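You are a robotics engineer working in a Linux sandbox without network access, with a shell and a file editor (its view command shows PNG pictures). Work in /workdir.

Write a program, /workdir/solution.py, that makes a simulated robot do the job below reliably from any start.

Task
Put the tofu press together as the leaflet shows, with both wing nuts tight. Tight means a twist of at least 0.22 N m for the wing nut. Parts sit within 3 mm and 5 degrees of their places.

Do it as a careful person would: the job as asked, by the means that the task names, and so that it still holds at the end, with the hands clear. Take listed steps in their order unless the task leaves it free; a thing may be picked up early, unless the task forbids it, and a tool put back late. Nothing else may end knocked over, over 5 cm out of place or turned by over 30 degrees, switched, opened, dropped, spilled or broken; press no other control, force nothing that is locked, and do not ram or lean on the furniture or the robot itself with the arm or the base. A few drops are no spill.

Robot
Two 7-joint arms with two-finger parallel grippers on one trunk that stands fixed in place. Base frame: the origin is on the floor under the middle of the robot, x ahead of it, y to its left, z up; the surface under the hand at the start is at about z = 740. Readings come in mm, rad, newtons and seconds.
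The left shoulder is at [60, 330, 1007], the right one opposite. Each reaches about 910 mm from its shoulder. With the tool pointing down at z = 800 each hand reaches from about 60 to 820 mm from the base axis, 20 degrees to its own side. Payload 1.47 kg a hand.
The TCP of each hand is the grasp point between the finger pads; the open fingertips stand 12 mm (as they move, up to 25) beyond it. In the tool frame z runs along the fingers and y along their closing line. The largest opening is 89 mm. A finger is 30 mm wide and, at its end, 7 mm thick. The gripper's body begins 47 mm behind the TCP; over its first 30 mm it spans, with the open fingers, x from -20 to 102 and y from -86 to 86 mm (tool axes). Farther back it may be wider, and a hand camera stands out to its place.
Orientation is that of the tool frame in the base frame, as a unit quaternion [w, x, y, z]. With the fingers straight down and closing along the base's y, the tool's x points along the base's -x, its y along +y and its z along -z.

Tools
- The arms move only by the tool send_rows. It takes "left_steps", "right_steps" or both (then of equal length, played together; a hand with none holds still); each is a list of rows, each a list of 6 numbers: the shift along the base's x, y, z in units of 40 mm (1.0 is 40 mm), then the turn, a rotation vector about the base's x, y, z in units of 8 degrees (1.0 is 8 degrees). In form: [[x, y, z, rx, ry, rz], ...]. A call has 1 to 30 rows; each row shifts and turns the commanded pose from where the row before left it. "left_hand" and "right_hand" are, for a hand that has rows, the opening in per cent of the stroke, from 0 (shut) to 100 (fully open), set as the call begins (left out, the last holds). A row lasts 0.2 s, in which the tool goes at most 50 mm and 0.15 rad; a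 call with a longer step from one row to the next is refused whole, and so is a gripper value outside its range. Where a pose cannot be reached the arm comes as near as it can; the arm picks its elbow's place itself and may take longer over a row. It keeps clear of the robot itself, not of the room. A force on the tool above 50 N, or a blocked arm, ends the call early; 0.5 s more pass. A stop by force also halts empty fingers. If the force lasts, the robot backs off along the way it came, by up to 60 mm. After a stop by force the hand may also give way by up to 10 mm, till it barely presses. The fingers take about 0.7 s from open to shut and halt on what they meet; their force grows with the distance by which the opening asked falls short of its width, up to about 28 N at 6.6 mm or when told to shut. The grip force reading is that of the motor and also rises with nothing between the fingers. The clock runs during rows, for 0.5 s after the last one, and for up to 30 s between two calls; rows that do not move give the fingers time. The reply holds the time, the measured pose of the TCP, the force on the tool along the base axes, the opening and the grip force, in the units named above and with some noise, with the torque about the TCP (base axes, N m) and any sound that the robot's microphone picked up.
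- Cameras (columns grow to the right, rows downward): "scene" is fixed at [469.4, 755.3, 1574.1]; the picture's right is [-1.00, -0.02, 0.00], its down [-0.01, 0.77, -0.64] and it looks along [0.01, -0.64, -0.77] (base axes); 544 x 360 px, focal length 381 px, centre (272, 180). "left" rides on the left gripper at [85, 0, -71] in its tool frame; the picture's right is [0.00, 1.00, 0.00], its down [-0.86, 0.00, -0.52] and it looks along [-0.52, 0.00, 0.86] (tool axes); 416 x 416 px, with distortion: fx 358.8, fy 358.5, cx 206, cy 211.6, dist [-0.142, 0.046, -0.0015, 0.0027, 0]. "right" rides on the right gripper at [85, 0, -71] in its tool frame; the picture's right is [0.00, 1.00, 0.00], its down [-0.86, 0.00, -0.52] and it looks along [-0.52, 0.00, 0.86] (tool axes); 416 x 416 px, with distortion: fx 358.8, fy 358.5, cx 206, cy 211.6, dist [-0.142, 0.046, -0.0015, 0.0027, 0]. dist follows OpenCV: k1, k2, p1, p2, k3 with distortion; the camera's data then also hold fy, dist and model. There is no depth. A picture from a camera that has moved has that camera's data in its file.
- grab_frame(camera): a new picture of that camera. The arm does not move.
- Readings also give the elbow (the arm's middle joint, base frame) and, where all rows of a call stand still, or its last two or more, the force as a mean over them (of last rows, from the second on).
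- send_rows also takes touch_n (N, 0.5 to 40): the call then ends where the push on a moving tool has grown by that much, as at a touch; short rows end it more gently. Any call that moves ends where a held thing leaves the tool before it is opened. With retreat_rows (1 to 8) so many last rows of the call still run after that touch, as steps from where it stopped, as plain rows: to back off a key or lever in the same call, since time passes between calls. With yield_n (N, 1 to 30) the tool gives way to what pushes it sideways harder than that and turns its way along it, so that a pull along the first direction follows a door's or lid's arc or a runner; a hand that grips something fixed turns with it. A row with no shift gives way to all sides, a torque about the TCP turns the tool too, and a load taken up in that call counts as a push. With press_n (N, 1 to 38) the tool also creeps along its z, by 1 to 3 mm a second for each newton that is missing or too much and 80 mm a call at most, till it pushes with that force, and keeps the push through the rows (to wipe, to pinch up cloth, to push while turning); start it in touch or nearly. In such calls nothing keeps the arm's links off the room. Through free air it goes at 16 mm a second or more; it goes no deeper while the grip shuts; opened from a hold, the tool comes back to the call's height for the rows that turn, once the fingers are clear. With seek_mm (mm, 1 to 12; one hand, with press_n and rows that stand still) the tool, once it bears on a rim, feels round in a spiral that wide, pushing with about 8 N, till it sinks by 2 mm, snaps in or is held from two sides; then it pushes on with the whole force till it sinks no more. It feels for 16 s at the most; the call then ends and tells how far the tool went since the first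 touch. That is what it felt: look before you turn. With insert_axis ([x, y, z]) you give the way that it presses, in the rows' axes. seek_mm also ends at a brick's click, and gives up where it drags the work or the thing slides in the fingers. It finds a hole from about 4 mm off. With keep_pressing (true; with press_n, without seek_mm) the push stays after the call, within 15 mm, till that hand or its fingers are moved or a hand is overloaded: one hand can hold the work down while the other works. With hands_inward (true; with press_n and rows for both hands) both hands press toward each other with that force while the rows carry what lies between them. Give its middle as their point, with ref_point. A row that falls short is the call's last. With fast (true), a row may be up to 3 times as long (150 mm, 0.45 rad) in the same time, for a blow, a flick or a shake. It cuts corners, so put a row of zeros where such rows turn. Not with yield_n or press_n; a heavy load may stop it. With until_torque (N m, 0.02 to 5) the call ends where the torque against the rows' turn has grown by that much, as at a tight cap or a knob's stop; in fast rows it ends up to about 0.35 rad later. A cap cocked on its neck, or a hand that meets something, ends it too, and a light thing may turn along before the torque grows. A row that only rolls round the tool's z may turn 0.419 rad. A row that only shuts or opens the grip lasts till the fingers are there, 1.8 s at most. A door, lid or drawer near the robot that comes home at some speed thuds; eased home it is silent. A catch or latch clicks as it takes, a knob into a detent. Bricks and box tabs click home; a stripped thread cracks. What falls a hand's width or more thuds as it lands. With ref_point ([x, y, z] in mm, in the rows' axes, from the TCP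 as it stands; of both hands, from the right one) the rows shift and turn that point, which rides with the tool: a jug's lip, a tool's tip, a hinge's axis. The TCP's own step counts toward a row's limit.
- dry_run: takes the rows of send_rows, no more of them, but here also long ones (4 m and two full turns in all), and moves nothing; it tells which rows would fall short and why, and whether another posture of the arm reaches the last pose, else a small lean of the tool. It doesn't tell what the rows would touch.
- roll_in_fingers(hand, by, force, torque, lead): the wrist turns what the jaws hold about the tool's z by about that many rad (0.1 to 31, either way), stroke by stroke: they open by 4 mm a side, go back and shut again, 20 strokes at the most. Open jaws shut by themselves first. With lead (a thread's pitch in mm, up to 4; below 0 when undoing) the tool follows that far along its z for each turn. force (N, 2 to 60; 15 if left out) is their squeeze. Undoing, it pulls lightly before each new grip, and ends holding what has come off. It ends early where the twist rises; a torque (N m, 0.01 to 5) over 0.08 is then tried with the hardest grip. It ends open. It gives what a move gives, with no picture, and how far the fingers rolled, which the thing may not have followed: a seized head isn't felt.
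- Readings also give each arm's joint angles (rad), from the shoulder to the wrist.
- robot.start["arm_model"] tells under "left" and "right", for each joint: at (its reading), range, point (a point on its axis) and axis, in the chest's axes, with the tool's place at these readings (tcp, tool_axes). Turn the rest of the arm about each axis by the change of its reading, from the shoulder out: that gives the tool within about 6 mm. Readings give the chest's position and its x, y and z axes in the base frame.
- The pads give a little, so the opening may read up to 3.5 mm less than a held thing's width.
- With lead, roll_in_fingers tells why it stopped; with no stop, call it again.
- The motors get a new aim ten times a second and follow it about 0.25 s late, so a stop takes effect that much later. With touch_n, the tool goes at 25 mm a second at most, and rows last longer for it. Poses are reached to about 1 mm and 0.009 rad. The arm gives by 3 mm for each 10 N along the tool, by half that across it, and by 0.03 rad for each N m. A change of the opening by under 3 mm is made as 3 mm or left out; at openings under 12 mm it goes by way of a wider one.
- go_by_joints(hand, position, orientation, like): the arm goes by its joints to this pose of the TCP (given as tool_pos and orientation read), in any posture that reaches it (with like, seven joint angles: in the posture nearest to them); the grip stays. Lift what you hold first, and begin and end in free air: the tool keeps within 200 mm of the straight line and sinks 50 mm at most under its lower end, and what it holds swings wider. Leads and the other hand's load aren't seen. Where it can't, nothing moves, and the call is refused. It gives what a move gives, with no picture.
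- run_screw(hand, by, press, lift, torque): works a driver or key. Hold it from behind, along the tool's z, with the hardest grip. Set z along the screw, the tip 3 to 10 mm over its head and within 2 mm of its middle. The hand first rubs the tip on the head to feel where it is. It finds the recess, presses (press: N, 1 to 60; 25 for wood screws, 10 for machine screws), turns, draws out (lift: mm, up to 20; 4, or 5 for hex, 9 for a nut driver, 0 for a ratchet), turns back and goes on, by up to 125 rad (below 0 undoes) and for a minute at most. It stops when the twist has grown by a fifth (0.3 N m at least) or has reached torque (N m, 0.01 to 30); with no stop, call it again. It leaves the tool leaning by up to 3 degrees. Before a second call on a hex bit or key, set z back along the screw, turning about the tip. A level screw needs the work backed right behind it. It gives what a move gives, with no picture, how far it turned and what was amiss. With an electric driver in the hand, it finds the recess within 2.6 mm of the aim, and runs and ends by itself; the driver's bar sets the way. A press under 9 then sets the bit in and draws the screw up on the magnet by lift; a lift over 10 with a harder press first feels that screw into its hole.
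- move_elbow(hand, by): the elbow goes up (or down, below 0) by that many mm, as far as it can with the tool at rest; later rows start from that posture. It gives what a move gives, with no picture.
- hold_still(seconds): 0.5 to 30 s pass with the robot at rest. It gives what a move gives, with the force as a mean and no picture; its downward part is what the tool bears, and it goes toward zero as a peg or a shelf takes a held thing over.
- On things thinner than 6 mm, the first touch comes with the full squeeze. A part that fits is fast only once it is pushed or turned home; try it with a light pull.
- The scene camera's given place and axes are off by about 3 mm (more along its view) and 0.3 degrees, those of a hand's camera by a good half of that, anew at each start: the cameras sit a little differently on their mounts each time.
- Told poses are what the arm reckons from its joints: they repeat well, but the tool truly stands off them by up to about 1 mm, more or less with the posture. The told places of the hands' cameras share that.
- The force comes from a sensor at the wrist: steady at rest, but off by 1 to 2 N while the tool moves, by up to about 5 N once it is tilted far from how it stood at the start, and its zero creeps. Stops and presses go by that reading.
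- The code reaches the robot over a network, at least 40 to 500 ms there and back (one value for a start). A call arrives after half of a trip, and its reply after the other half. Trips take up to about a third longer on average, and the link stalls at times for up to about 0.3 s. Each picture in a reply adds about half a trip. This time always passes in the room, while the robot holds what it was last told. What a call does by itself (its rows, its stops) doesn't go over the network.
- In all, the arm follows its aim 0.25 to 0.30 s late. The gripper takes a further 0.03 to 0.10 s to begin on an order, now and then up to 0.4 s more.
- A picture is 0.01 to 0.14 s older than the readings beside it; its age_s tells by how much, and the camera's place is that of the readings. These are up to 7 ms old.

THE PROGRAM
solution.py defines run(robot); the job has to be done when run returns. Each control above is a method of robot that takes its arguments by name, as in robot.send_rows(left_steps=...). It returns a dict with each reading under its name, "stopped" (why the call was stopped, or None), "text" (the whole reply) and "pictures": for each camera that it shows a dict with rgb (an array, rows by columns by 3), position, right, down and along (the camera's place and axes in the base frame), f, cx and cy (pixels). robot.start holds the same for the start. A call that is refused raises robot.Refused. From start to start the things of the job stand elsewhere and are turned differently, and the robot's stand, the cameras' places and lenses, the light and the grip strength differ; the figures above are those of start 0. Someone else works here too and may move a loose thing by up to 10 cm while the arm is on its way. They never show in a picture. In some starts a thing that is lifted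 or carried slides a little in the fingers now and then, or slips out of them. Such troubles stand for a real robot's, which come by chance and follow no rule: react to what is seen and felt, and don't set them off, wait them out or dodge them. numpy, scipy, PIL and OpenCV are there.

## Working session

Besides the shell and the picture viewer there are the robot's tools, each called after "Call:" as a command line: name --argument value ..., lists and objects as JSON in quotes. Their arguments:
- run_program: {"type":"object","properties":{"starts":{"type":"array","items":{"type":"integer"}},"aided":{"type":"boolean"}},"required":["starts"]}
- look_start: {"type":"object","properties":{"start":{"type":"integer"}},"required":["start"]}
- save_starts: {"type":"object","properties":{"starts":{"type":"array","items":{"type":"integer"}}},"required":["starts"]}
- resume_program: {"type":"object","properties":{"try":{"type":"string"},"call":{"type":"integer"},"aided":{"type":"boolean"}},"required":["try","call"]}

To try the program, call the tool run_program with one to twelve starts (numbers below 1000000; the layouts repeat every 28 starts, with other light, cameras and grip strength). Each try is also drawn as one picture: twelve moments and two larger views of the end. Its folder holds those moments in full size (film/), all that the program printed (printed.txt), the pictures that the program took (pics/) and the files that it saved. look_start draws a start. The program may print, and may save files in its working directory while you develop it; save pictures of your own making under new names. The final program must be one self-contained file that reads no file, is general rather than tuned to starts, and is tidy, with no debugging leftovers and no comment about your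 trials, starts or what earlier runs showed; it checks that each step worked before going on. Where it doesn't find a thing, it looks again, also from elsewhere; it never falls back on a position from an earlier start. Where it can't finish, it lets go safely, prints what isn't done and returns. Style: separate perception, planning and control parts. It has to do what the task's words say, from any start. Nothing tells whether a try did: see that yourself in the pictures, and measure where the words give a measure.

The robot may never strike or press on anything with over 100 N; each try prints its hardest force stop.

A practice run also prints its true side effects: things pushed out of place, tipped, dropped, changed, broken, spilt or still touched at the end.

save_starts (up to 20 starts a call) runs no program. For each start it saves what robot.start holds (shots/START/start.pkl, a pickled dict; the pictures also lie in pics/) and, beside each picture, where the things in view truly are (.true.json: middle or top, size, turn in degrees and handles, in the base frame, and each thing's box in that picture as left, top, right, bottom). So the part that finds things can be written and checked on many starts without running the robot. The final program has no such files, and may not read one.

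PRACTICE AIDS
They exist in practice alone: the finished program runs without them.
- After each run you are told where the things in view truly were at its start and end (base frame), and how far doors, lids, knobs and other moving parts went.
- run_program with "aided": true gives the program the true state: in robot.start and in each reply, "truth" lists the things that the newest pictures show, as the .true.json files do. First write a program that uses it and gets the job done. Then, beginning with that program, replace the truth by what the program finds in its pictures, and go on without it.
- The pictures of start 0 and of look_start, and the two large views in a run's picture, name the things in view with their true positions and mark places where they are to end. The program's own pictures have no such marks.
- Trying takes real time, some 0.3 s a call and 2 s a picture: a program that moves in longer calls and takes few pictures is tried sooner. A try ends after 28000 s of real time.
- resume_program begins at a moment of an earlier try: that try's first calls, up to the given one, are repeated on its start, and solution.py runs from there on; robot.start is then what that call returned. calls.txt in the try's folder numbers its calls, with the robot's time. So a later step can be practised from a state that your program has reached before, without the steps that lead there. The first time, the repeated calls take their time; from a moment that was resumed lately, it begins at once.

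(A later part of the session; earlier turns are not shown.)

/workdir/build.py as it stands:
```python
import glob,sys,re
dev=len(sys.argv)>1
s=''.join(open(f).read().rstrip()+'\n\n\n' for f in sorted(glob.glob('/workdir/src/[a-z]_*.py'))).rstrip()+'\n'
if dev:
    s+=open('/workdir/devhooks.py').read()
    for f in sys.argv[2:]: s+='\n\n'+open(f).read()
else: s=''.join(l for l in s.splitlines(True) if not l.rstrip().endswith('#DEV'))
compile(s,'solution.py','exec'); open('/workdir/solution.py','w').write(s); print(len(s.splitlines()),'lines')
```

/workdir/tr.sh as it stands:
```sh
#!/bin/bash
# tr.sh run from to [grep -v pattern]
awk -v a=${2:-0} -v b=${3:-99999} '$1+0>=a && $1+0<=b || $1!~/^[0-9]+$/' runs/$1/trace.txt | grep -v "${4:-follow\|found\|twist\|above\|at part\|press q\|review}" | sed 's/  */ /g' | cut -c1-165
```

```bash
cd /workdir && P="found\|above\|review\|twist\|push\|confirm\|at part\|press q\|held q\|gripped\|False 0 False\| end \|seated\| left [0-9-]\|wall SEAT\|torque grew\|inspect\|turned\|pulled\|strayed"; ./tr.sh 027_start119 0 2000 "$P" | cut -c1-200; echo; ./tr.sh 027_start113 0 2000 "$P" | cut -c1-200
```

```text
3 base ([499.2 -50.7 775.4] 0.92 0.81 769)
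33 bases [499.3 -50.4 775.0] [500.1 -48.9 775.0] ([0.8 0.9 0.9 -0.0 0.1 0.2] [-0.6 -1.3 -1.8 0.1 0.0 -0.1])
33 drain plate SEAT left cost 8.4 [454.8 246.2 764.0] tilt 0.35 lean 0.35 0.02 w 58 skew 0 firm True to [499.7 -49.7 779.0] 0.02
207 pressing lid SEAT right cost 0.76 [420.4 -273.4 790.0] tilt 0.18 lean 0.18 0.09 w 20 skew 0 firm True to [498.7 -88.9 820.4] 0.09
233 pressing lid SEAT right cost 4.3 [389.1 -454.5 790.2] tilt 0.10 lean 0.10 0.05 w 20 skew 0 firm True to [498.9 -11.0 820.1] 0.05
257 press bar SEAT right cost 5.7 [624.9 -49.6 762.0] tilt 0.53 lean 0.53 0.09 w 30 skew 0 firm True to [499.4 -49.9 866.0] 0.09
297 nylon washer SEAT right cost 39.7 [666.4 -262.5 751.5] tilt 51.7 lean 18.4 54.0 w 24.5 skew 0 firm True to [499.3 75.1 879.2] 0.05
321 nylon washer DOWN left cost 47.3 [327.2 -248.8 751.4] tilt 88.2 lean 16.3 42.0 w 24.5 skew 0 firm True to [424.6 -259.5 762.5] 30.0
325 TROUBLE the left hand was stopped 9 mm and 4 degrees from its aim
327 nylon washer DOWN left cost 49.3 [327.2 -248.8 751.4] tilt 88.2 lean 16.3 42.0 w 24.5 skew 0 firm True to [424.6 -259.5 762.5] 30.0
352 guess nylon washer [422.0 -260.0 762.0] q 0.44 p 0.75 n 197
359 nylon washer SEAT right cost 10.8 [422.0 -260.2 757.0] tilt 0.03 lean 0.03 0.07 w 24.5 skew 0 firm True to [499.5 -174.1 879.2] 0.07
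399 wing nut SEAT right cost 4.9 [403.8 -350.4 764.1] tilt 0.13 lean 0.13 0.10 w 15.5 skew 0 firm True to [499.1 -174.9 894.3] 0.10
458 wing nut DOWN left cost 71.8 [321.2 -44.2 746.3] tilt 117.3 lean 0.01 32.3 w 41 skew 0 firm True to [425.2 250.5 760.9] 85.0
485 guess wing nut [423.0 251.0 761.0] q 0.72 p 0.86 n 550
492 wing nut DOWN left cost 56.5 [423.4 251.3 760.8] tilt 90.6 lean 1.6 60.6 w 41 skew 0 firm True to [500.2 250.4 766.2] 30.0
515 guess wing nut [500.0 250.0 766.0] q 0.39 p 0.26 n 526
522 wing nut SEAT left cost 9.2 [497.9 253.2 764.1] tilt 0.03 lean 0.03 0.08 w 15.5 skew 0 firm True to [499.7 75.2 894.1] 0.08
528 TROUBLE the fingers closed to 0 mm on the wing nut
548 guess wing nut [498.0 252.0 764.0] q 0.01 p -0.91 n 574
548 TROUBLE the wing nut is not where it was
557 wing nut SEAT left cost 5.3 [406.3 269.1 764.1] tilt 0.06 lean 0.06 0.08 w 15.5 skew 0 firm True to [499.7 75.2 894.1] 0.08
681 stroke 153.6 True 30 False (-0.50 -0.30 0.40) 0.21 15.2
712 stroke 21.2 True 30 False (0.30 -1.4 0.40) 0.06 15.2
731 stroke 2.4 True 30 False (0.40 -1.6 0.30) 0.11 15.2
749 stroke 2.1 True 30 False (0.50 -2.3 0.40) 0.15 15.2
767 stroke 1.4 True 30 False (-0.10 -2.2 0.60) 0.25 15.2
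785 stroke 0.69 True 30 False (0.90 -1.7 0.10) 0.27 15.2
800 stroke 0.46 True 24 True (-2.6 -2.7 1.2) 0.37 15.6
813 stroke 11.8 True 2 True (0.80 -0.10 0.40) 0.38 15.2

4 base ([449.4 150.7 775.0] 0.85 0.82 744)
30 bases [449.0 150.6 775.6] [450.9 150.8 775.0] ([1.1 0.1 2.5 -0.2 -0.1 0.0] [-0.1 0.4 -3.6 0.0 -0.1 -0.0])
30 drain plate SEAT left cost 8.3 [405.4 445.8 764.4] tilt 0.51 lean 0.51 0.00 w 58 skew 0 firm True to [450.0 150.7 779.3] 0.00
196 pressing lid SEAT left cost 1.8 [331.7 -248.4 790.4] tilt 0.26 lean 0.26 0.02 w 20 skew 0 firm True to [450.4 190.1 819.9] 0.02
224 pressing lid SEAT right cost 2.2 [576.9 -241.4 790.4] tilt 0.06 lean 0.06 0.05 w 20 skew 0 firm True to [451.1 111.6 820.1] 0.05
247 press bar SEAT left cost 3.1 [575.3 150.6 762.3] tilt 0.49 lean 0.49 0.11 w 30 skew 0 firm True to [449.2 150.6 866.3] 0.11
290 nylon washer SEAT right cost 23.1 [344.6 331.7 757.2] tilt 0.01 lean 0.01 0.03 w 24.5 skew 0 firm True to [451.0 26.0 879.4] 0.03
303 slid q 0.49 69 [-1.1 -0.2 -0.8 0.1 0.2 -0.2]
316 nylon washer SEAT left cost 23.9 [313.9 419.8 757.3] tilt 0.03 lean 18.0 18.0 w 24.5 skew 0 firm True to [449.1 275.7 879.6] 0.04
326 STOP stopped in row 14 (left hand): the held thing left the tool; the commanded pose is now the measured one
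326 SOUND heard: thud
326 TROUBLE the nylon washer has slipped out
334 guess nylon washer [312.0 420.0 757.0] q 0.02 p -0.94 n 200
342 nylon washer SEAT left cost 28.3 [426.5 333.7 757.3] tilt 0.01 lean 18.0 18.0 w 24.5 skew 0 firm True to [449.1 275.7 879.6] 0.04
356 slid q 0.44 67 [-1.9 -0.3 0.8 0.0 1.1 0.2]
359 slid q 0.46 67 [-0.4 -0.3 0.4 -0.2 1.2 3.5]
383 wing nut SEAT right cost 5.2 [354.1 -149.5 764.6] tilt 0.07 lean 0.07 0.03 w 15.5 skew 0 firm True to [451.1 25.7 894.2] 0.03
392 STOP stopped in row 7 (right hand): the held thing left the tool; the commanded pose is now the measured one
392 SOUND heard: thud
392 TROUBLE the wing nut has slipped out
400 guess wing nut [354.0 -150.0 764.0] q 0.03 p -0.92 n 392
408 wing nut DOWN right cost 69.3 [440.7 -184.2 761.6] tilt 90.9 lean 1.6 60.9 w 41 skew 0 firm True to [435.0 -89.2 766.5] 30.0
431 guess wing nut [435.0 -91.0 767.0] q 0.37 p 0.30 n 586
438 wing nut SEAT left cost 5.7 [434.9 -94.6 764.5] tilt 0.08 lean 0.08 0.03 w 15.5 skew 0 firm True to [451.0 275.7 894.2] 0.03
447 STOP stopped in row 5 (left hand): the held thing left the tool; the commanded pose is now the measured one
447 SOUND heard: thud
447 TROUBLE the wing nut has slipped out
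456 guess wing nut [433.0 -91.0 764.0] q 0.72 p 0.63 n 556
464 wing nut SEAT left cost 7.6 [432.3 -91.2 764.5] tilt 0.03 lean 0.03 0.03 w 15.5 skew 0 firm True to [451.0 275.7 894.2] 0.03
538 wing nut DOWN right cost 96.4 [453.7 -12.9 761.6] tilt 90.4 lean 20.0 26.8 w 26.0 skew 0 firm False to [450.0 -89.2 761.8] 135.0
549 STOP stopped in row 3 (right hand): the held thing left the tool; the commanded pose is now the measured one
549 TROUBLE the wing nut has slipped out
558 guess wing nut [451.0 -12.0 763.0] q 0.27 p 0.14 n 486
568 wing nut DOWN left cost 99.2 [446.2 -9.9 762.2] tilt 89.0 lean 20.0 29.1 w 28.0 skew 0 firm False to [450.0 -89.2 762.2] 135.0
575 TROUBLE the wing nut has slipped out
576 STOP stopped in row 1 (left hand): the held thing left the tool; the commanded pose is now the measured one
585 guess wing nut [447.0 -9.0 764.0] q 0.33 p -0.10 n 442
592 wing nut DOWN right cost 69.1 [449.8 -11.8 767.2] tilt 46.4 lean 20.0 19.5 w 32.0 skew 0 firm False to [450.0 -89.2 768.5] 30.0
612 guess wing nut [451.0 -87.0 767.0] q 0.18 p -0.57 n 582
619 wing nut SEAT left cost 5.9 [441.5 -84.8 764.6] tilt 0.06 lean 0.06 0.07 w 15.5 skew 0 firm True to [452.6 26.1 894.2] 0.07
755 stroke 114.1 True 30 False (-0.40 -0.30 0.50) 0.17 15.1
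774 stroke 4.7 True 30 False (-0.40 -0.30 0.10) 0.23 15.1
781 stroke 0.57 True 8 True (0.10 -1.1 0.20) 0.35 15.1
807 stroke 36.2 True 30 False (-0.10 -0.60 0.10) 0.17 15.1
825 stroke 25.9 True 30 False (-0.60 -0.10 0.60) 0.21 15.1
843 stroke 2.1 True 30 False (-0.60 -0.80 0.40) 0.24 15.1
862 stroke 4.3 True 30 False (0.10 -0.30 0.10) 0.35 15.1
877 stroke 13.8 True 4 True (-0.80 -0.50 0.30) 0.56 15.6
899 stroke 12.7 True 18 True (-0.20 -0.90 0.50) 0.58 15.6
```

```bash
cd /workdir && ls -la --time-style=full-iso runs/027_start*/film.png; sed -i '/^sc0=/d' tmp/s14.py; export PYTHONPATH=$PYTHONPATH:/workdir; (timeout 200 python tmp/s14.py 0 20 0 1 2 3 4 5 6 7 8 9 10 11 12 > tmp/o1.txt 2>&1 &) ; timeout 200 python tmp/s14.py 0 13 14 15 16 17 18 19 21 22 23 24 25 26 27 > tmp/o2.txt 2>&1; sleep 3; cat tmp/o1.txt tmp/o2.txt | grep -v helper | cut -c1-150
```

```text
-rw-r--r-- 1 agent agent 1468307 1970-01-01 00:00:00.000000000 +0000 runs/027_start113/film.png
-rw-r--r-- 1 agent agent 1374651 1970-01-01 00:00:00.000000000 +0000 runs/027_start119/film.png
-rw-r--r-- 1 agent agent 1515269 1970-01-01 00:00:00.000000000 +0000 runs/027_start132/film.png
layout 20 [650.   0.] [array([ 621., -347.]), array([ 555., -300.])]
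   down wing nut [ 621. -347.  762.] 90 r cost 117 w 41  lean 2 60 skew 0 goal [575. 300. 767.] 30 rise 26 0.4s
layout 0 [550. 100.] [array([417.,  83.]), array([ 455., -200.])]
   down wing nut [417.  83. 762.] 90 l cost 84 w 41  lean 5 65 skew 0 goal [ 475. -110.  767.] 30 rise 26 0.7s
layout 1 [450. 150.] [array([ 439., -184.]), array([ 355., -150.])]
   down wing nut [ 439. -184.  762.] 90 l cost 63 w 41  lean 2 60 skew 0 goal [435. -90. 767.] 30 rise 26 2.1s
layout 2 [650.   0.] [array([474.,   7.]), array([ 555., -300.])]
   down wing nut [474.   7. 748.] 90 l cost 90 w 24.0 rough lean 0 18 skew 0 goal [575. 300. 762.] 85 rise 26 2.4s
   down wing nut [575. 300. 762.] 90 l cost 55 w 41  lean 0 60 skew 0 goal [575. 300. 767.] 30 rise 26 0.6s
layout 3 [550. -50.] [array([ 596., -417.]), array([ 455., -350.])]
   down wing nut [ 596. -417.  762.] 90 r cost 103 w 41  lean 2 60 skew 0 goal [ 565. -290.  767.] 30 rise 26 1.0s
layout 4 [600.   0.] [array([ 486., -235.]), array([ 505., -300.])]
   down wing nut [ 486. -235.  762.] 90 r cost 85 w 41  lean 5 55 skew 0 goal [525. 300. 767.] 30 rise 26 0.4s
layout 5 [600. 150.] [array([442.,  90.]), array([ 505., -150.])]
   down wing nut [442.  90. 762.] 90 r cost 72 w 41  lean 2 60 skew 0 goal [525. -60. 767.] 30 rise 26 0.7s
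layout 6 [500.  50.] [array([ 443., -352.]), array([ 405., -250.])]
   down wing nut [ 443. -352.  762.] 90 r cost 76 w 14.0 rough lean 0 18 skew 0 goal [ 425. -160.  762.] 85 rise 26 3.2s
   down wing nut [ 425. -160.  762.] 90 l cost 83 w 41  lean 0 60 skew 0 goal [ 425. -160.  772.] 30 rise 26 0.4s
layout 7 [500. -50.] [array([322., -44.]), array([ 405., -350.])]
   down wing nut [322. -44. 748.] 90 l cost 85 w 28.0 rough lean 20 2 skew 0 goal [425. 250. 762.] 85 rise 26 2.7s
   down wing nut [425. 250. 762.] 90 r cost 51 w 41  lean 0 60 skew 0 goal [500. 250. 767.] 30 rise 26 1.6s
layout 8 [450.  50.] [array([320., -14.]), array([ 355., -250.])]
   down wing nut [320. -14. 762.] 90 l cost 67 w 41  lean 2 60 skew 0 goal [ 420. -190.  767.] 30 rise 26 0.7s
layout 9 [450. 150.] [array([343.,  62.]), array([ 355., -150.])]
   down wing nut [343.  62. 762.] 90 l cost 66 w 41  lean 2 60 skew 0 goal [420. -90. 767.] 30 rise 26 0.8s
layout 10 [600. 100.] [array([ 428., -112.]), array([ 505., -200.])]
   down wing nut [ 428. -112.  748.] 90 r cost 92 w 24.0 rough lean 0 18 skew 0 goal [495. -80. 762.] 85 rise 26 2.4s
   down wing nut [495. -80. 762.] 90 r cost 72 w 41  lean 0 60 skew 0 goal [495. -80. 767.] 30 rise 26 1.3s
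layout 11 [550. -50.] [array([ 392., -174.]), array([ 455., -350.])]
   down wing nut [ 392. -174.  762.] 90 l cost 81 w 41  lean 2 60 skew 0 goal [475. 250. 767.] 30 rise 26 0.9s
layout 12 [550. 100.] [array([439.,  59.]), array([ 455., -200.])]
   down wing nut [439.  59. 762.] 90 r cost 79 w 34.0 rough lean 0 18 skew 0 goal [ 475. -110.  762.] 85 rise 26 3.2s
   down wing nut [ 475. -110.  762.] 90 r cost 81 w 41  lean 0 60 skew 0 goal [ 475. -110.  772.] 30 rise 26 0.4s
layout 13 [550.  50.] [array([ 382., -145.]), array([ 455., -250.])]
   down wing nut [ 382. -145.  748.] 90 r cost 98 w 32.0 rough lean 0 18 skew 0 goal [ 445. -130.  762.] 85 rise 26 2.3s
   down wing nut [ 445. -130.  762.] 90 r cost 74 w 41  lean 0 60 skew 0 goal [475. 350. 767.] 30 rise 26 1.4s
layout 14 [550.  50.] [array([ 410., -238.]), array([ 455., -250.])]
   down wing nut [ 410. -238.  762.] 90 r cost 80 w 41  lean 2 60 skew 0 goal [475. 350. 767.] 30 rise 26 1.3s
layout 15 [450. 100.] [array([ 309., -221.]), array([ 355., -200.])]
   down wing nut [ 309. -221.  762.] 90 l cost 64 w 41  lean 2 60 skew 0 goal [ 375. -230.  767.] 30 rise 26 0.8s
layout 16 [550. 100.] [array([ 382., -191.]), array([ 455., -200.])]
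   down wing nut [ 382. -191.  748.] 90 r cost 85 w 24.0 rough lean 0 18 skew 0 goal [ 475. -110.  762.] 85 rise 26 2.1s
   down wing nut [ 475. -110.  762.] 90 r cost 81 w 41  lean 0 60 skew 0 goal [ 475. -110.  772.] 30 rise 26 0.4s
layout 17 [500.  50.] [array([ 554., -382.]), array([ 405., -250.])]
   down wing nut [ 554. -382.  748.] 90 r cost 96 w 28.0 rough lean 0 18 skew 0 goal [ 425. -160.  762.] 85 rise 26 2.3s
   down wing nut [ 425. -160.  762.] 90 l cost 83 w 41  lean 0 60 skew 0 goal [ 425. -160.  772.] 30 rise 26 0.4s
layout 18 [550. -50.] [array([ 400., -299.]), array([ 455., -350.])]
   down wing nut [ 400. -299.  762.] 90 r cost 86 w 41  lean 5 55 skew 0 goal [475. 250. 767.] 30 rise 26 0.9s
layout 19 [450. 150.] [array([ 322., -210.]), array([ 355., -150.])]
   down wing nut [ 322. -210.  762.] 90 r cost 85 w 41  lean 2 60 skew 0 goal [420. -90. 767.] 30 rise 26 1.2s
layout 21 [450.   0.] [array([ 623., -333.]), array([ 355., -300.])]
   down wing nut [ 623. -333.  748.] 90 r cost 90 w 26.0 rough lean 0 18 skew 0 goal [ 525. -240.  763.] 85 rise 26 2.5s
   down wing nut [ 525. -240.  762.] 90 r cost 58 w 41  lean 0 60 skew 0 goal [ 525. -240.  767.] 30 rise 26 1.1s
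layout 22 [550.   0.] [array([399., -89.]), array([ 455., -300.])]
   down wing nut [399. -89. 762.] 90 r cost 70 w 41  lean 5 55 skew 0 goal [475. 300. 767.] 30 rise 26 0.6s
layout 23 [500. 150.] [array([ 328., -148.]), array([ 405., -150.])]
   down wing nut [ 328. -148.  748.] 90 l cost 79 w 16.0 rough lean 20 48 skew 0 goal [ 425. -120.  771.] 30 rise 26 2.4s
layout 24 [400. 100.] [array([ 316., -314.]), array([ 305., -200.])]
   down wing nut [ 316. -314.  762.] 90 l cost 72 w 41  lean 2 60 skew 0 goal [ 415. -140.  767.] 30 rise 26 0.7s
layout 25 [500. -50.] [array([ 371., -278.]), array([ 405., -350.])]
   down wing nut [ 371. -278.  762.] 90 l cost 65 w 41  lean 2 60 skew 0 goal [ 425. -290.  767.] 30 rise 26 1.8s
layout 26 [550.  50.] [array([ 393., -154.]), array([ 455., -250.])]
   down wing nut [ 393. -154.  762.] 90 l cost 76 w 41  lean 2 60 skew 0 goal [ 445. -130.  767.] 30 rise 26 0.7s
layout 27 [500.  50.] [array([ 425., -323.]), array([ 405., -250.])]
   down wing nut [ 425. -323.  762.] 90 r cost 75 w 41  lean 2 60 skew 0 goal [ 425. -160.  767.] 30 rise 26 0.7s
```

```bash
cd /workdir && cat resume.py; cp solution.py tmp/solution_027.py; printf 'def run(robot):\n    print("clock check")\n' > solution.py
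```

```text
# usage: resume.py run call  -> builds solution.py to go on from the last checkpoint at or before that call
import sys,pickle,base64,zlib,glob,os
d=glob.glob('runs/'+sys.argv[1])[0]; S=[]
with open(d+'/states.pkl','rb') as h:
    while True:
        try: S.append(pickle.load(h))
        except EOFError: break
st=[s for s in S if s['n']<=int(sys.argv[2])][-1]
open('tmp/res.py','w').write('''import base64,zlib
RESUMED=pickle.loads(zlib.decompress(base64.b64decode(%r)))
_run=run
class _Proxy:
    def __init__(s,r): s._r=r; s.start=RESUMED['start']; s.now=r.start if 'left_tool_pos' in r.start else r.send_rows(left_steps=[[0]*6])
    def __getattr__(s,k): return getattr(s._r,k)
def run(robot): _run(_Proxy(robot))
'''%base64.b64encode(zlib.compress(pickle.dumps(st))).decode())
os.system('python build.py dev tmp/res.py '+' '.join(sys.argv[3:])); print('resume',d.split('/')[1],'call',st['n'])
```

Call:
resume_program --try "027_start132" --call 1

```text
start 132: the program ran to its end; ended at 5 s after 0 calls; force stops 0; side effects: none; picture: runs/028_start132/film.png
truly, at the start (base frame, mm): drain plate middle [605.0, 295.0, 765.0], turned -90.0 degrees; long wall middle [695.0, 295.0, 788.0], turned -90.0 degrees; long wall middle [775.0, 295.0, 788.0], turned -90.0 degrees; short wall middle [625.0, -245.0, 780.0], turned -90.0 degrees; short wall middle [700.0, -245.0, 780.0], turned -90.0 degrees; short wall middle [775.0, -245.0, 780.0], turned -90.0 degrees; pressing lid middle [522.0, -389.0, 791.0], turned -85.0 degrees; pressing lid middle [773.0, -405.0, 791.0], turned -45.0 degrees; press bar middle [775.0, 0.0, 763.0], turned -90.0 degrees; nylon washer middle [476.0, 95.0, 744.0], turned -171.0 degrees; nylon washer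 middle [662.0, -215.0, 758.0], turned -114.0 degrees; wing nut middle [621.0, -347.0, 762.0], turned 117.0 degrees; wing nut middle [555.0, -300.0, 765.0], turned -90.0 degrees; press base middle [650.0, 0.0, 823.0], turned -90.0 degrees; tofu press board middle [650.0, 0.0, 753.0], turned -90.0 degrees
truly, at the end (base frame, mm): drain plate middle [605.0, 295.0, 765.0], turned -90.0 degrees; long wall middle [695.0, 295.0, 788.0], turned -90.0 degrees; long wall middle [775.0, 295.0, 788.0], turned -90.0 degrees; short wall middle [625.0, -245.0, 780.0], turned -90.0 degrees; short wall middle [775.0, -245.0, 780.0], turned -90.0 degrees; pressing lid middle [522.0, -389.0, 791.0], turned -85.0 degrees; press bar middle [775.0, 0.0, 763.0], turned -90.0 degrees; nylon washer middle [476.0, 95.0, 744.0], turned -171.0 degrees; press base middle [650.0, 0.0, 823.0], turned -90.0 degrees; tofu press board middle [650.0, 0.0, 753.0], turned -90.0 degrees
clock check
```

```bash
cd /workdir && python build.py
```

```text
2557 lines
```

```bash
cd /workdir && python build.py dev
```

```text
2674 lines
```

Call:
run_program --starts '[160,133,136]'

```text
start 160: the program ran to its end; ended at 1381 s after 584 calls; force stops 0; side effects: none; picture: runs/029_start160/film.png
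truly, at the start (base frame, mm): drain plate middle [605.0, 295.0, 765.0], turned -90.0 degrees; long wall middle [695.0, 295.0, 788.0], turned -90.0 degrees; long wall middle [775.0, 295.0, 788.0], turned -90.0 degrees; short wall middle [625.0, -245.0, 780.0], turned -90.0 degrees; short wall middle [700.0, -245.0, 780.0], turned -90.0 degrees; short wall middle [775.0, -245.0, 780.0], turned -90.0 degrees; pressing lid middle [522.0, -389.0, 791.0], turned -85.0 degrees; pressing lid middle [773.0, -405.0, 791.0], turned -45.0 degrees; press bar middle [775.0, 0.0, 763.0], turned -90.0 degrees; nylon washer middle [476.0, 95.0, 744.0], turned -171.0 degrees; nylon washer middle [662.0, -215.0, 758.0], turned -114.0 degrees; wing nut middle [621.0, -347.0, 762.0], turned 117.0 degrees; wing nut middle [555.0, -300.0, 765.0], turned -90.0 degrees; press base middle [650.0, 0.0, 823.0], turned -90.0 degrees; tofu press board middle [650.0, 0.0, 753.0], turned -90.0 degrees
truly, at the end (base frame, mm): long wall middle [616.0, 0.0, 802.0], turned -90.0 degrees; long wall middle [686.0, -1.0, 802.0], turned -90.0 degrees; short wall middle [651.0, 0.0, 810.0], turned 0.0 degrees; short wall middle [651.0, 78.0, 810.0], turned 180.0 degrees; short wall middle [651.0, -78.0, 810.0], turned -180.0 degrees; pressing lid middle [652.0, -40.0, 821.0], turned 90.0 degrees; pressing lid middle [652.0, 38.0, 821.0], turned 90.0 degrees; press bar middle [651.0, 0.0, 867.0], turned -90.0 degrees; nylon washer middle [651.0, 124.0, 880.0], turned 175.0 degrees; nylon washer middle [652.0, -125.0, 880.0], turned -150.0 degrees; wing nut middle [651.0, -125.0, 897.0], turned 173.0 degrees; wing nut middle [746.0, 6.0, 762.0], turned 50.0 degrees
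Trying again: the press bar has slipped out.
Trying again: the wing nut has slipped out.
Trying again: the wing nut has slipped out.
Trying again: the wing nut has slipped out.
Trying again: the wing nut has slipped out.
Trying again: there is no way to take the wing nut.
Trying again: there is no way to take the wing nut.
Trying again: there is no way to take the wing nut.
Trying again: there is no way to take the wing nut.
Trying again: there is no way to take the wing nut.
Trying again: there is no way to take the wing nut.
Trying again: there is no way to take the wing nut.
Trying again: there is no way to take the wing nut.
Giving up: a step failed again and again.
Not done: a wing nut is not in place; the wing nuts are not tight.

start 133: the program ran to its end; ended at 2018 s after 824 calls; force stops 0; side effects: none; picture: runs/029_start133/film.png
truly, at the start (base frame, mm): drain plate middle [405.0, 295.0, 765.0], turned -90.0 degrees; long wall middle [495.0, 295.0, 788.0], turned -90.0 degrees; long wall middle [575.0, 295.0, 788.0], turned -90.0 degrees; short wall middle [425.0, -245.0, 780.0], turned -90.0 degrees; short wall middle [500.0, -245.0, 780.0], turned -90.0 degrees; short wall middle [575.0, -245.0, 780.0], turned -90.0 degrees; pressing lid middle [503.0, -443.0, 786.0], turned -124.0 degrees; pressing lid middle [367.0, -386.0, 791.0], turned -178.0 degrees; press bar middle [575.0, 0.0, 763.0], turned -90.0 degrees; nylon washer middle [297.0, 24.0, 758.0], turned -108.0 degrees; nylon washer middle [282.0, -65.0, 752.0], turned 29.0 degrees; wing nut middle [623.0, -333.0, 748.0], turned 64.0 degrees; wing nut middle [355.0, -300.0, 765.0], turned -90.0 degrees; press base middle [450.0, 0.0, 823.0], turned -90.0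 degrees; tofu press board middle [450.0, 0.0, 753.0], turned -90.0 degrees; tofu press leaflet middle [815.0, -280.0, 873.0], turned -89.0 degrees
truly, at the end (base frame, mm): drain plate middle [450.0, 0.0, 780.0], turned 90.0 degrees; long wall middle [415.0, 1.0, 802.0], turned 90.0 degrees; long wall middle [485.0, 0.0, 802.0], turned -90.0 degrees; short wall middle [451.0, 78.0, 810.0], turned 180.0 degrees; short wall middle [450.0, 0.0, 810.0], turned -1.0 degrees; short wall middle [449.0, -77.0, 810.0], turned 180.0 degrees; pressing lid middle [450.0, -39.0, 821.0], turned 90.0 degrees; pressing lid middle [450.0, 39.0, 821.0], turned -90.0 degrees; press bar middle [450.0, 0.0, 867.0], turned -90.0 degrees; nylon washer middle [448.0, -124.0, 880.0], turned -153.0 degrees; nylon washer middle [450.0, 125.0, 880.0], turned 103.0 degrees; wing nut middle [449.0, -125.0, 895.0], turned 124.0 degrees; wing nut middle [450.0, 125.0, 895.0], turned 2.0 degrees
The press is together and tight.

start 136: the program ran to its end; ended at 1722 s after 739 calls; force stops 0; side effects: none; picture: runs/029_start136/film.png
truly, at the start (base frame, mm): drain plate middle [355.0, 395.0, 765.0], turned -90.0 degrees; long wall middle [445.0, 395.0, 788.0], turned -90.0 degrees; long wall middle [525.0, 395.0, 788.0], turned -90.0 degrees; short wall middle [375.0, -145.0, 780.0], turned -90.0 degrees; short wall middle [450.0, -145.0, 780.0], turned -90.0 degrees; short wall middle [525.0, -145.0, 780.0], turned -90.0 degrees; pressing lid middle [390.0, -345.0, 786.0], turned -155.0 degrees; pressing lid middle [505.0, -306.0, 791.0], turned 31.0 degrees; press bar middle [525.0, 100.0, 763.0], turned -90.0 degrees; nylon washer middle [593.0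, 131.0, 744.0], turned -100.0 degrees; nylon washer middle [232.0, -102.0, 751.0], turned -31.0 degrees; wing nut middle [316.0, -314.0, 762.0], turned 103.0 degrees; wing nut middle [305.0, -200.0, 765.0], turned -90.0 degrees; press base middle [400.0, 100.0, 823.0], turned -90.0 degrees; tofu press board middle [400.0, 100.0, 753.0], turned -90.0 degrees; tofu press leaflet middle [759.0, -171.0, 873.0], turned -103.0 degrees
truly, at the end (base frame, mm): drain plate middle [400.0, 98.0, 780.0], turned -91.0 degrees; long wall middle [365.0, 99.0, 802.0], turned -91.0 degrees; long wall middle [435.0, 98.0, 802.0], turned -91.0 degrees; short wall middle [399.0, 21.0, 810.0], turned 179.0 degrees; short wall middle [400.0, 99.0, 810.0], turned 179.0 degrees; short wall middle [401.0, 177.0, 810.0], turned 179.0 degrees; pressing lid middle [401.0, 138.0, 821.0], turned -91.0 degrees; pressing lid middle [400.0, 60.0, 821.0], turned 89.0 degrees; press bar middle [401.0, 99.0, 867.0], turned -91.0 degrees; nylon washer middle [398.0, -26.0, 880.0], turned -102.0 degrees; nylon washer middle [402.0, 223.0, 880.0], turned -135.0 degrees; wing nut middle [401.0, 224.0, 895.0], turned -4.0 degrees; wing nut middle [398.0, -26.0, 895.0], turned -8.0 degrees
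Trying again: the long wall has slipped out.
Trying again: the press bar is not where it was.
Trying again: no free way for the hand.
Trying again: no free way for the hand.
Trying again: the fingers closed to 16 mm on the wing nut.
The press is together and tight.
```

```bash
cd /workdir && P="found\|above\|review\|twist\|push\|confirm\|at part\|press q\|held q\|gripped\|False 0 False\| end \|seated\| left [0-9-]\|wall SEAT\|torque grew\|inspect\|turned\|pulled\|strayed"; for r in 029_start160 029_start133 029_start136; do ./tr.sh $r 0 2000 "$P" | cut -c1-200; echo; done
```

```text
3 base ([651.5 -2.3 773.5] 0.84 0.76 1033)
29 bases [650.9 -0.3 776.1] [650.0 -1.7 775.4] ([0.1 0.1 -3.5 -0.1 0.0 -0.1] [-0.0 -1.0 1.0 -0.2 -0.1 0.0])
29 drain plate SEAT left cost 8.5 [605.4 293.5 765.4] tilt 1.5 lean 1.5 0.06 w 58 skew 0 firm True to [650.5 -1.0 779.8] 0.06
191 pressing lid SEAT right cost 4.8 [522.5 -389.3 791.0] tilt 0.13 lean 0.13 0.05 w 20 skew 0 firm True to [650.6 -39.3 821.0] 0.05
214 pressing lid SEAT right cost 10.8 [773.5 -405.5 791.3] tilt 0.26 lean 15.2 15.0 w 20 skew 0 firm True to [650.9 38.7 821.2] 0.05
239 press bar SEAT right cost 46.5 [775.5 -1.3 763.2] tilt 0.62 lean 16.0 15.0 w 30 skew 5 firm True to [650.6 -0.7 867.1] 0.02
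248 STOP stopped in row 6 (right hand): the held thing left the tool; the commanded pose is now the measured one
248 SOUND heard: thud
248 TROUBLE the press bar has slipped out
257 guess press bar [768.0 -4.0 763.0] q 0.79 p 0.77 n 648
265 press bar SEAT right cost 34.7 [767.9 -5.3 762.8] tilt 0.37 lean 29.9 30.0 w 30 skew 0 firm True to [650.6 -0.7 867.1] 0.02
306 nylon washer SEAT right cost 14.6 [662.6 -215.5 757.8] tilt 0.05 lean 0.05 0.02 w 24.5 skew 0 firm True to [650.7 -125.0 879.9] 0.02
317 slid q 0.42 90 [-0.1 -0.2 -0.1 0.1 1.5 -1.1]
320 slid q 0.49 90 [-0.1 -0.2 -0.9 0.1 1.1 -0.7]
328 nylon washer SEAT left cost 16.6 [476.7 94.4 743.9] tilt 0.02 lean 0.02 0.05 w 24.5 skew 0 firm True to [651.0 124.8 880.0] 0.05
341 slid q 0.45 74 [0.3 0.5 0.2 0.1 -1.3 0.5]
365 wing nut SEAT right cost 6.3 [555.7 -300.3 765.1] tilt 0.05 lean 0.05 0.01 w 15.5 skew 0 firm True to [649.9 -127.1 895.0] 0.01
373 STOP stopped in row 20 (right hand): the held thing left the tool; the commanded pose is now the measured one
373 SOUND heard: thud
373 TROUBLE the wing nut has slipped out
382 guess wing nut [555.0 -300.0 765.0] q 0.01 p -0.93 n 577
390 wing nut DOWN right cost 68.4 [622.7 -349.9 761.8] tilt 91.3 lean 1.5 61.3 w 41 skew 0 firm True to [575.8 -331.7 767.0] 30.0
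414 guess wing nut [576.0 -335.0 767.0] q 0.32 p 0.22 n 575
422 wing nut SEAT right cost 8.5 [575.1 -338.6 765.1] tilt 0.05 lean 0.05 0.01 w 15.5 skew 0 firm True to [649.9 -127.1 895.0] 0.01
430 STOP stopped in row 4 (right hand): the held thing left the tool; the commanded pose is now the measured one
430 TROUBLE the wing nut has slipped out
439 guess wing nut [576.0 -339.0 765.0] q 0.02 p -0.88 n 602
446 wing nut SEAT right cost 6.7 [584.7 -308.3 765.0] tilt 0.05 lean 0.05 0.01 w 15.5 skew 0 firm True to [649.9 -127.1 895.0] 0.01
509 wing nut DOWN right cost 141.7 [701.2 -176.7 762.8] tilt 84.8 lean 20.0 37.4 w 16.0 skew 0 firm False to [576.1 298.3 763.1] 85.0
517 STOP stopped in row 4 (right hand): the held thing left the tool; the commanded pose is now the measured one
518 TROUBLE the wing nut has slipped out
526 guess wing nut [705.0 -179.0 763.0] q 0.64 p 0.72 n 502
537 wing nut DOWN right cost 124.4 [704.3 -178.9 763.1] tilt 85.0 lean 0.00 55.0 w 24.0 skew 0 firm False to [576.1 298.3 767.0] 30.0
545 STOP stopped in row 10 (right hand): the held thing left the tool; the commanded pose is now the measured one
545 SOUND heard: thud
545 TROUBLE the wing nut has slipped out
554 guess wing nut [704.0 -176.0 762.0] q 0.04 p -0.90 n 376
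560 guess wing nut [704.0 -178.0 762.0] q 0.04 p -0.89 n 450
567 TROUBLE there is no way to take the wing nut
569 TROUBLE there is no way to take the wing nut
571 TROUBLE there is no way to take the wing nut
573 TROUBLE there is no way to take the wing nut
575 TROUBLE there is no way to take the wing nut
577 TROUBLE there is no way to take the wing nut
579 TROUBLE there is no way to take the wing nut
581 TROUBLE there is no way to take the wing nut

3 base ([447.4 -1.0 772.3] 0.92 0.76 809)
30 bases [449.9 -1.1 774.4] [449.5 0.4 774.1] ([0.2 2.1 -0.0 -0.1 0.1 0.0] [1.2 -0.0 3.7 0.1 0.0 0.0])
30 drain plate SEAT left cost 9.5 [404.6 295.3 762.8] tilt 0.58 lean 0.58 0.06 w 58 skew 0 firm True to [449.7 -0.4 778.2] 0.06
206 pressing lid SEAT right cost 2.9 [503.1 -443.8 785.2] tilt 14.2 lean 14.2 0.07 w 20 skew 0 firm True to [450.2 -40.3 819.6] 0.07
232 pressing lid SEAT right cost 5.8 [366.5 -387.0 789.4] tilt 0.14 lean 15.1 15.0 w 20 skew 0 firm True to [450.0 37.6 819.3] 0.10
254 press bar SEAT left cost 5.4 [574.7 -0.4 761.1] tilt 0.32 lean 0.32 0.09 w 30 skew 0 firm True to [450.1 -1.4 865.6] 0.09
289 nylon washer SEAT right cost 10.7 [296.6 24.6 756.1] tilt 0.04 lean 0.04 0.04 w 24.5 skew 0 firm True to [449.7 -125.0 878.0] 0.04
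303 slid q 0.50 80 [-0.2 0.2 0.8 -0.0 0.6 0.1]
306 slid q 0.50 78 [-0.0 0.3 -0.1 0.0 -1.0 0.0]
316 nylon washer SEAT left cost 31.6 [281.9 -64.9 750.3] tilt 54.4 lean 36.8 18.0 w 24.5 skew 0 firm True to [450.0 124.0 878.2] 0.02
358 wing nut SEAT left cost 10.7 [354.4 -301.1 763.4] tilt 0.12 lean 0.12 0.07 w 15.5 skew 0 firm True to [449.8 124.7 893.3] 0.07
488 wing nut DOWN right cost 89.6 [622.9 -333.3 746.3] tilt 90.0 lean 0.00 16.2 w 24.0 skew 0 firm False to [524.7 -240.4 760.1] 85.0
510 guess wing nut [527.0 -242.0 765.0] q 0.28 p -0.24 n 560
517 wing nut DOWN right cost 55.8 [534.7 -247.3 759.7] tilt 117.5 lean 0.02 32.5 w 41 skew 0 firm True to [524.7 -240.4 761.6] 85.0
545 guess wing nut [527.0 -238.0 759.0] q 0.55 p 0.70 n 546
552 wing nut DOWN right cost 70.2 [526.7 -237.6 759.8] tilt 117.4 lean 0.02 17.6 w 41 skew 0 firm True to [524.7 -240.4 761.2] 135.0
573 guess wing nut [528.0 -240.0 761.0] q 0.37 p 0.13 n 496
581 wing nut DOWN right cost 60.9 [527.8 -238.7 760.1] tilt 89.4 lean 1.6 59.4 w 41 skew 0 firm True to [524.7 -240.4 765.4] 30.0
605 guess wing nut [521.0 -242.0 765.0] q 0.26 p -0.29 n 550
612 wing nut SEAT right cost 10.7 [516.6 -244.6 763.3] tilt 0.10 lean 0.10 0.03 w 15.5 skew 0 firm True to [449.7 -124.4 893.4] 0.03
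761 stroke 5.3 True 14 True (2.1 -1.6 0.10) 0.42 15.3
790 stroke 18.4 True 30 False (0.40 0.20 0.70) 0.14 15.3
798 stroke 30.3 True 8 True (0.10 1.0 0.90) 0.35 15.3
810 stroke 12.3 True 4 True (0.00 -0.70 -0.20) 0.50 15.6

3 base ([400.5 99.7 774.2] 0.90 0.84 739)
29 bases [400.6 98.5 774.5] [398.9 99.5 775.1] ([-0.1 -1.6 -1.4 -0.1 -0.0 -0.0] [-1.0 -0.3 -4.7 -0.2 -0.2 -0.2])
29 drain plate SEAT left cost 16.3 [353.9 394.5 763.7] tilt 1.2 lean 1.2 0.05 w 58 skew 0 firm True to [399.8 99.0 778.8] 0.05
94 STOP stopped in row 8 (left hand): the held thing left the tool; the commanded pose is now the measured one
94 SOUND heard: thud
94 TROUBLE the long wall has slipped out
102 guess long wall [523.0 394.0 787.0] q 0.79 p 0.91 n 925
218 pressing lid SEAT right cost 0.88 [505.5 -307.8 790.1] tilt 0.15 lean 0.15 0.02 w 20 skew 0 firm True to [397.7 60.5 820.3] 0.02
242 pressing lid SEAT right cost 6.3 [390.5 -346.9 785.0] tilt 14.6 lean 15.8 15.0 w 20 skew 0 firm True to [399.6 137.7 819.7] 0.07
268 press bar SEAT left cost 3.3 [524.7 98.9 761.9] tilt 0.30 lean 0.30 0.07 w 30 skew 0 firm True to [400.0 98.9 866.0] 0.07
279 guess press bar [517.0 99.0 762.0] q 0.61 p 0.58 n 582
279 TROUBLE the press bar is not where it was
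287 press bar SEAT left cost 3.3 [517.1 128.6 762.0] tilt 0.13 lean 0.13 0.07 w 30 skew 0 firm True to [400.0 98.9 866.0] 0.07
324 nylon washer SEAT left cost 11.9 [591.6 130.9 742.9] tilt 0.05 lean 0.05 0.08 w 24.5 skew 0 firm True to [398.7 -25.5 879.0] 0.08
336 slid q 0.56 99 [0.6 0.6 -0.2 0.4 1.6 -2.5]
349 nylon washer SEAT left cost 23.1 [230.3 -103.1 750.7] tilt 46.5 lean 10.6 36.0 w 24.5 skew 0 firm True to [398.4 224.5 879.3] 0.04
349 TROUBLE no free way for the hand
351 nylon washer SEAT left cost 31.1 [230.3 -103.1 750.7] tilt 46.5 lean 7.6 54.0 w 24.5 skew 0 firm True to [398.4 224.5 879.3] 0.04
351 TROUBLE no free way for the hand
353 nylon washer SEAT right cost 31.3 [230.3 -103.1 750.7] tilt 46.5 lean 15.3 36.0 w 24.5 skew 0 firm True to [398.4 224.5 879.3] 0.04
396 wing nut SEAT left cost 6.1 [303.8 -200.5 764.0] tilt 0.04 lean 0.04 0.11 w 15.5 skew 0 firm True to [399.7 -26.1 893.9] 0.11
474 wing nut DOWN left cost 77.1 [316.6 -317.6 760.5] tilt 90.2 lean 2.3 60.2 w 41 skew 0 firm True to [414.6 -140.9 766.1] 30.0
487 TROUBLE the fingers closed to 16 mm on the wing nut
503 wing nut DOWN right cost 79.6 [314.0 -320.9 760.0] tilt 90.0 lean 20.0 43.9 w 14.0 skew 0 firm False to [414.6 -140.9 766.5] 30.0
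523 guess wing nut [415.0 -144.0 775.0] q 0.29 p -0.17 n 559
530 wing nut SEAT right cost 8.6 [406.2 -149.9 763.7] tilt 0.05 lean 0.05 0.08 w 15.5 skew 0 firm True to [400.1 223.6 893.5] 0.08
650 stroke 172.5 True 18 True (0.30 0.30 0.50) 0.39 15.2
675 stroke 15.6 True 30 False (0.40 0.70 0.90) 0.21 15.2
693 stroke 7.8 True 30 False (0.80 0.40 1.1) 0.20 15.2
707 stroke 1.3 True 20 True (0.40 0.60 0.80) 0.36 15.2
722 stroke 12.8 True 4 True (-3.3 -0.20 2.1) 0.63 15.7
```

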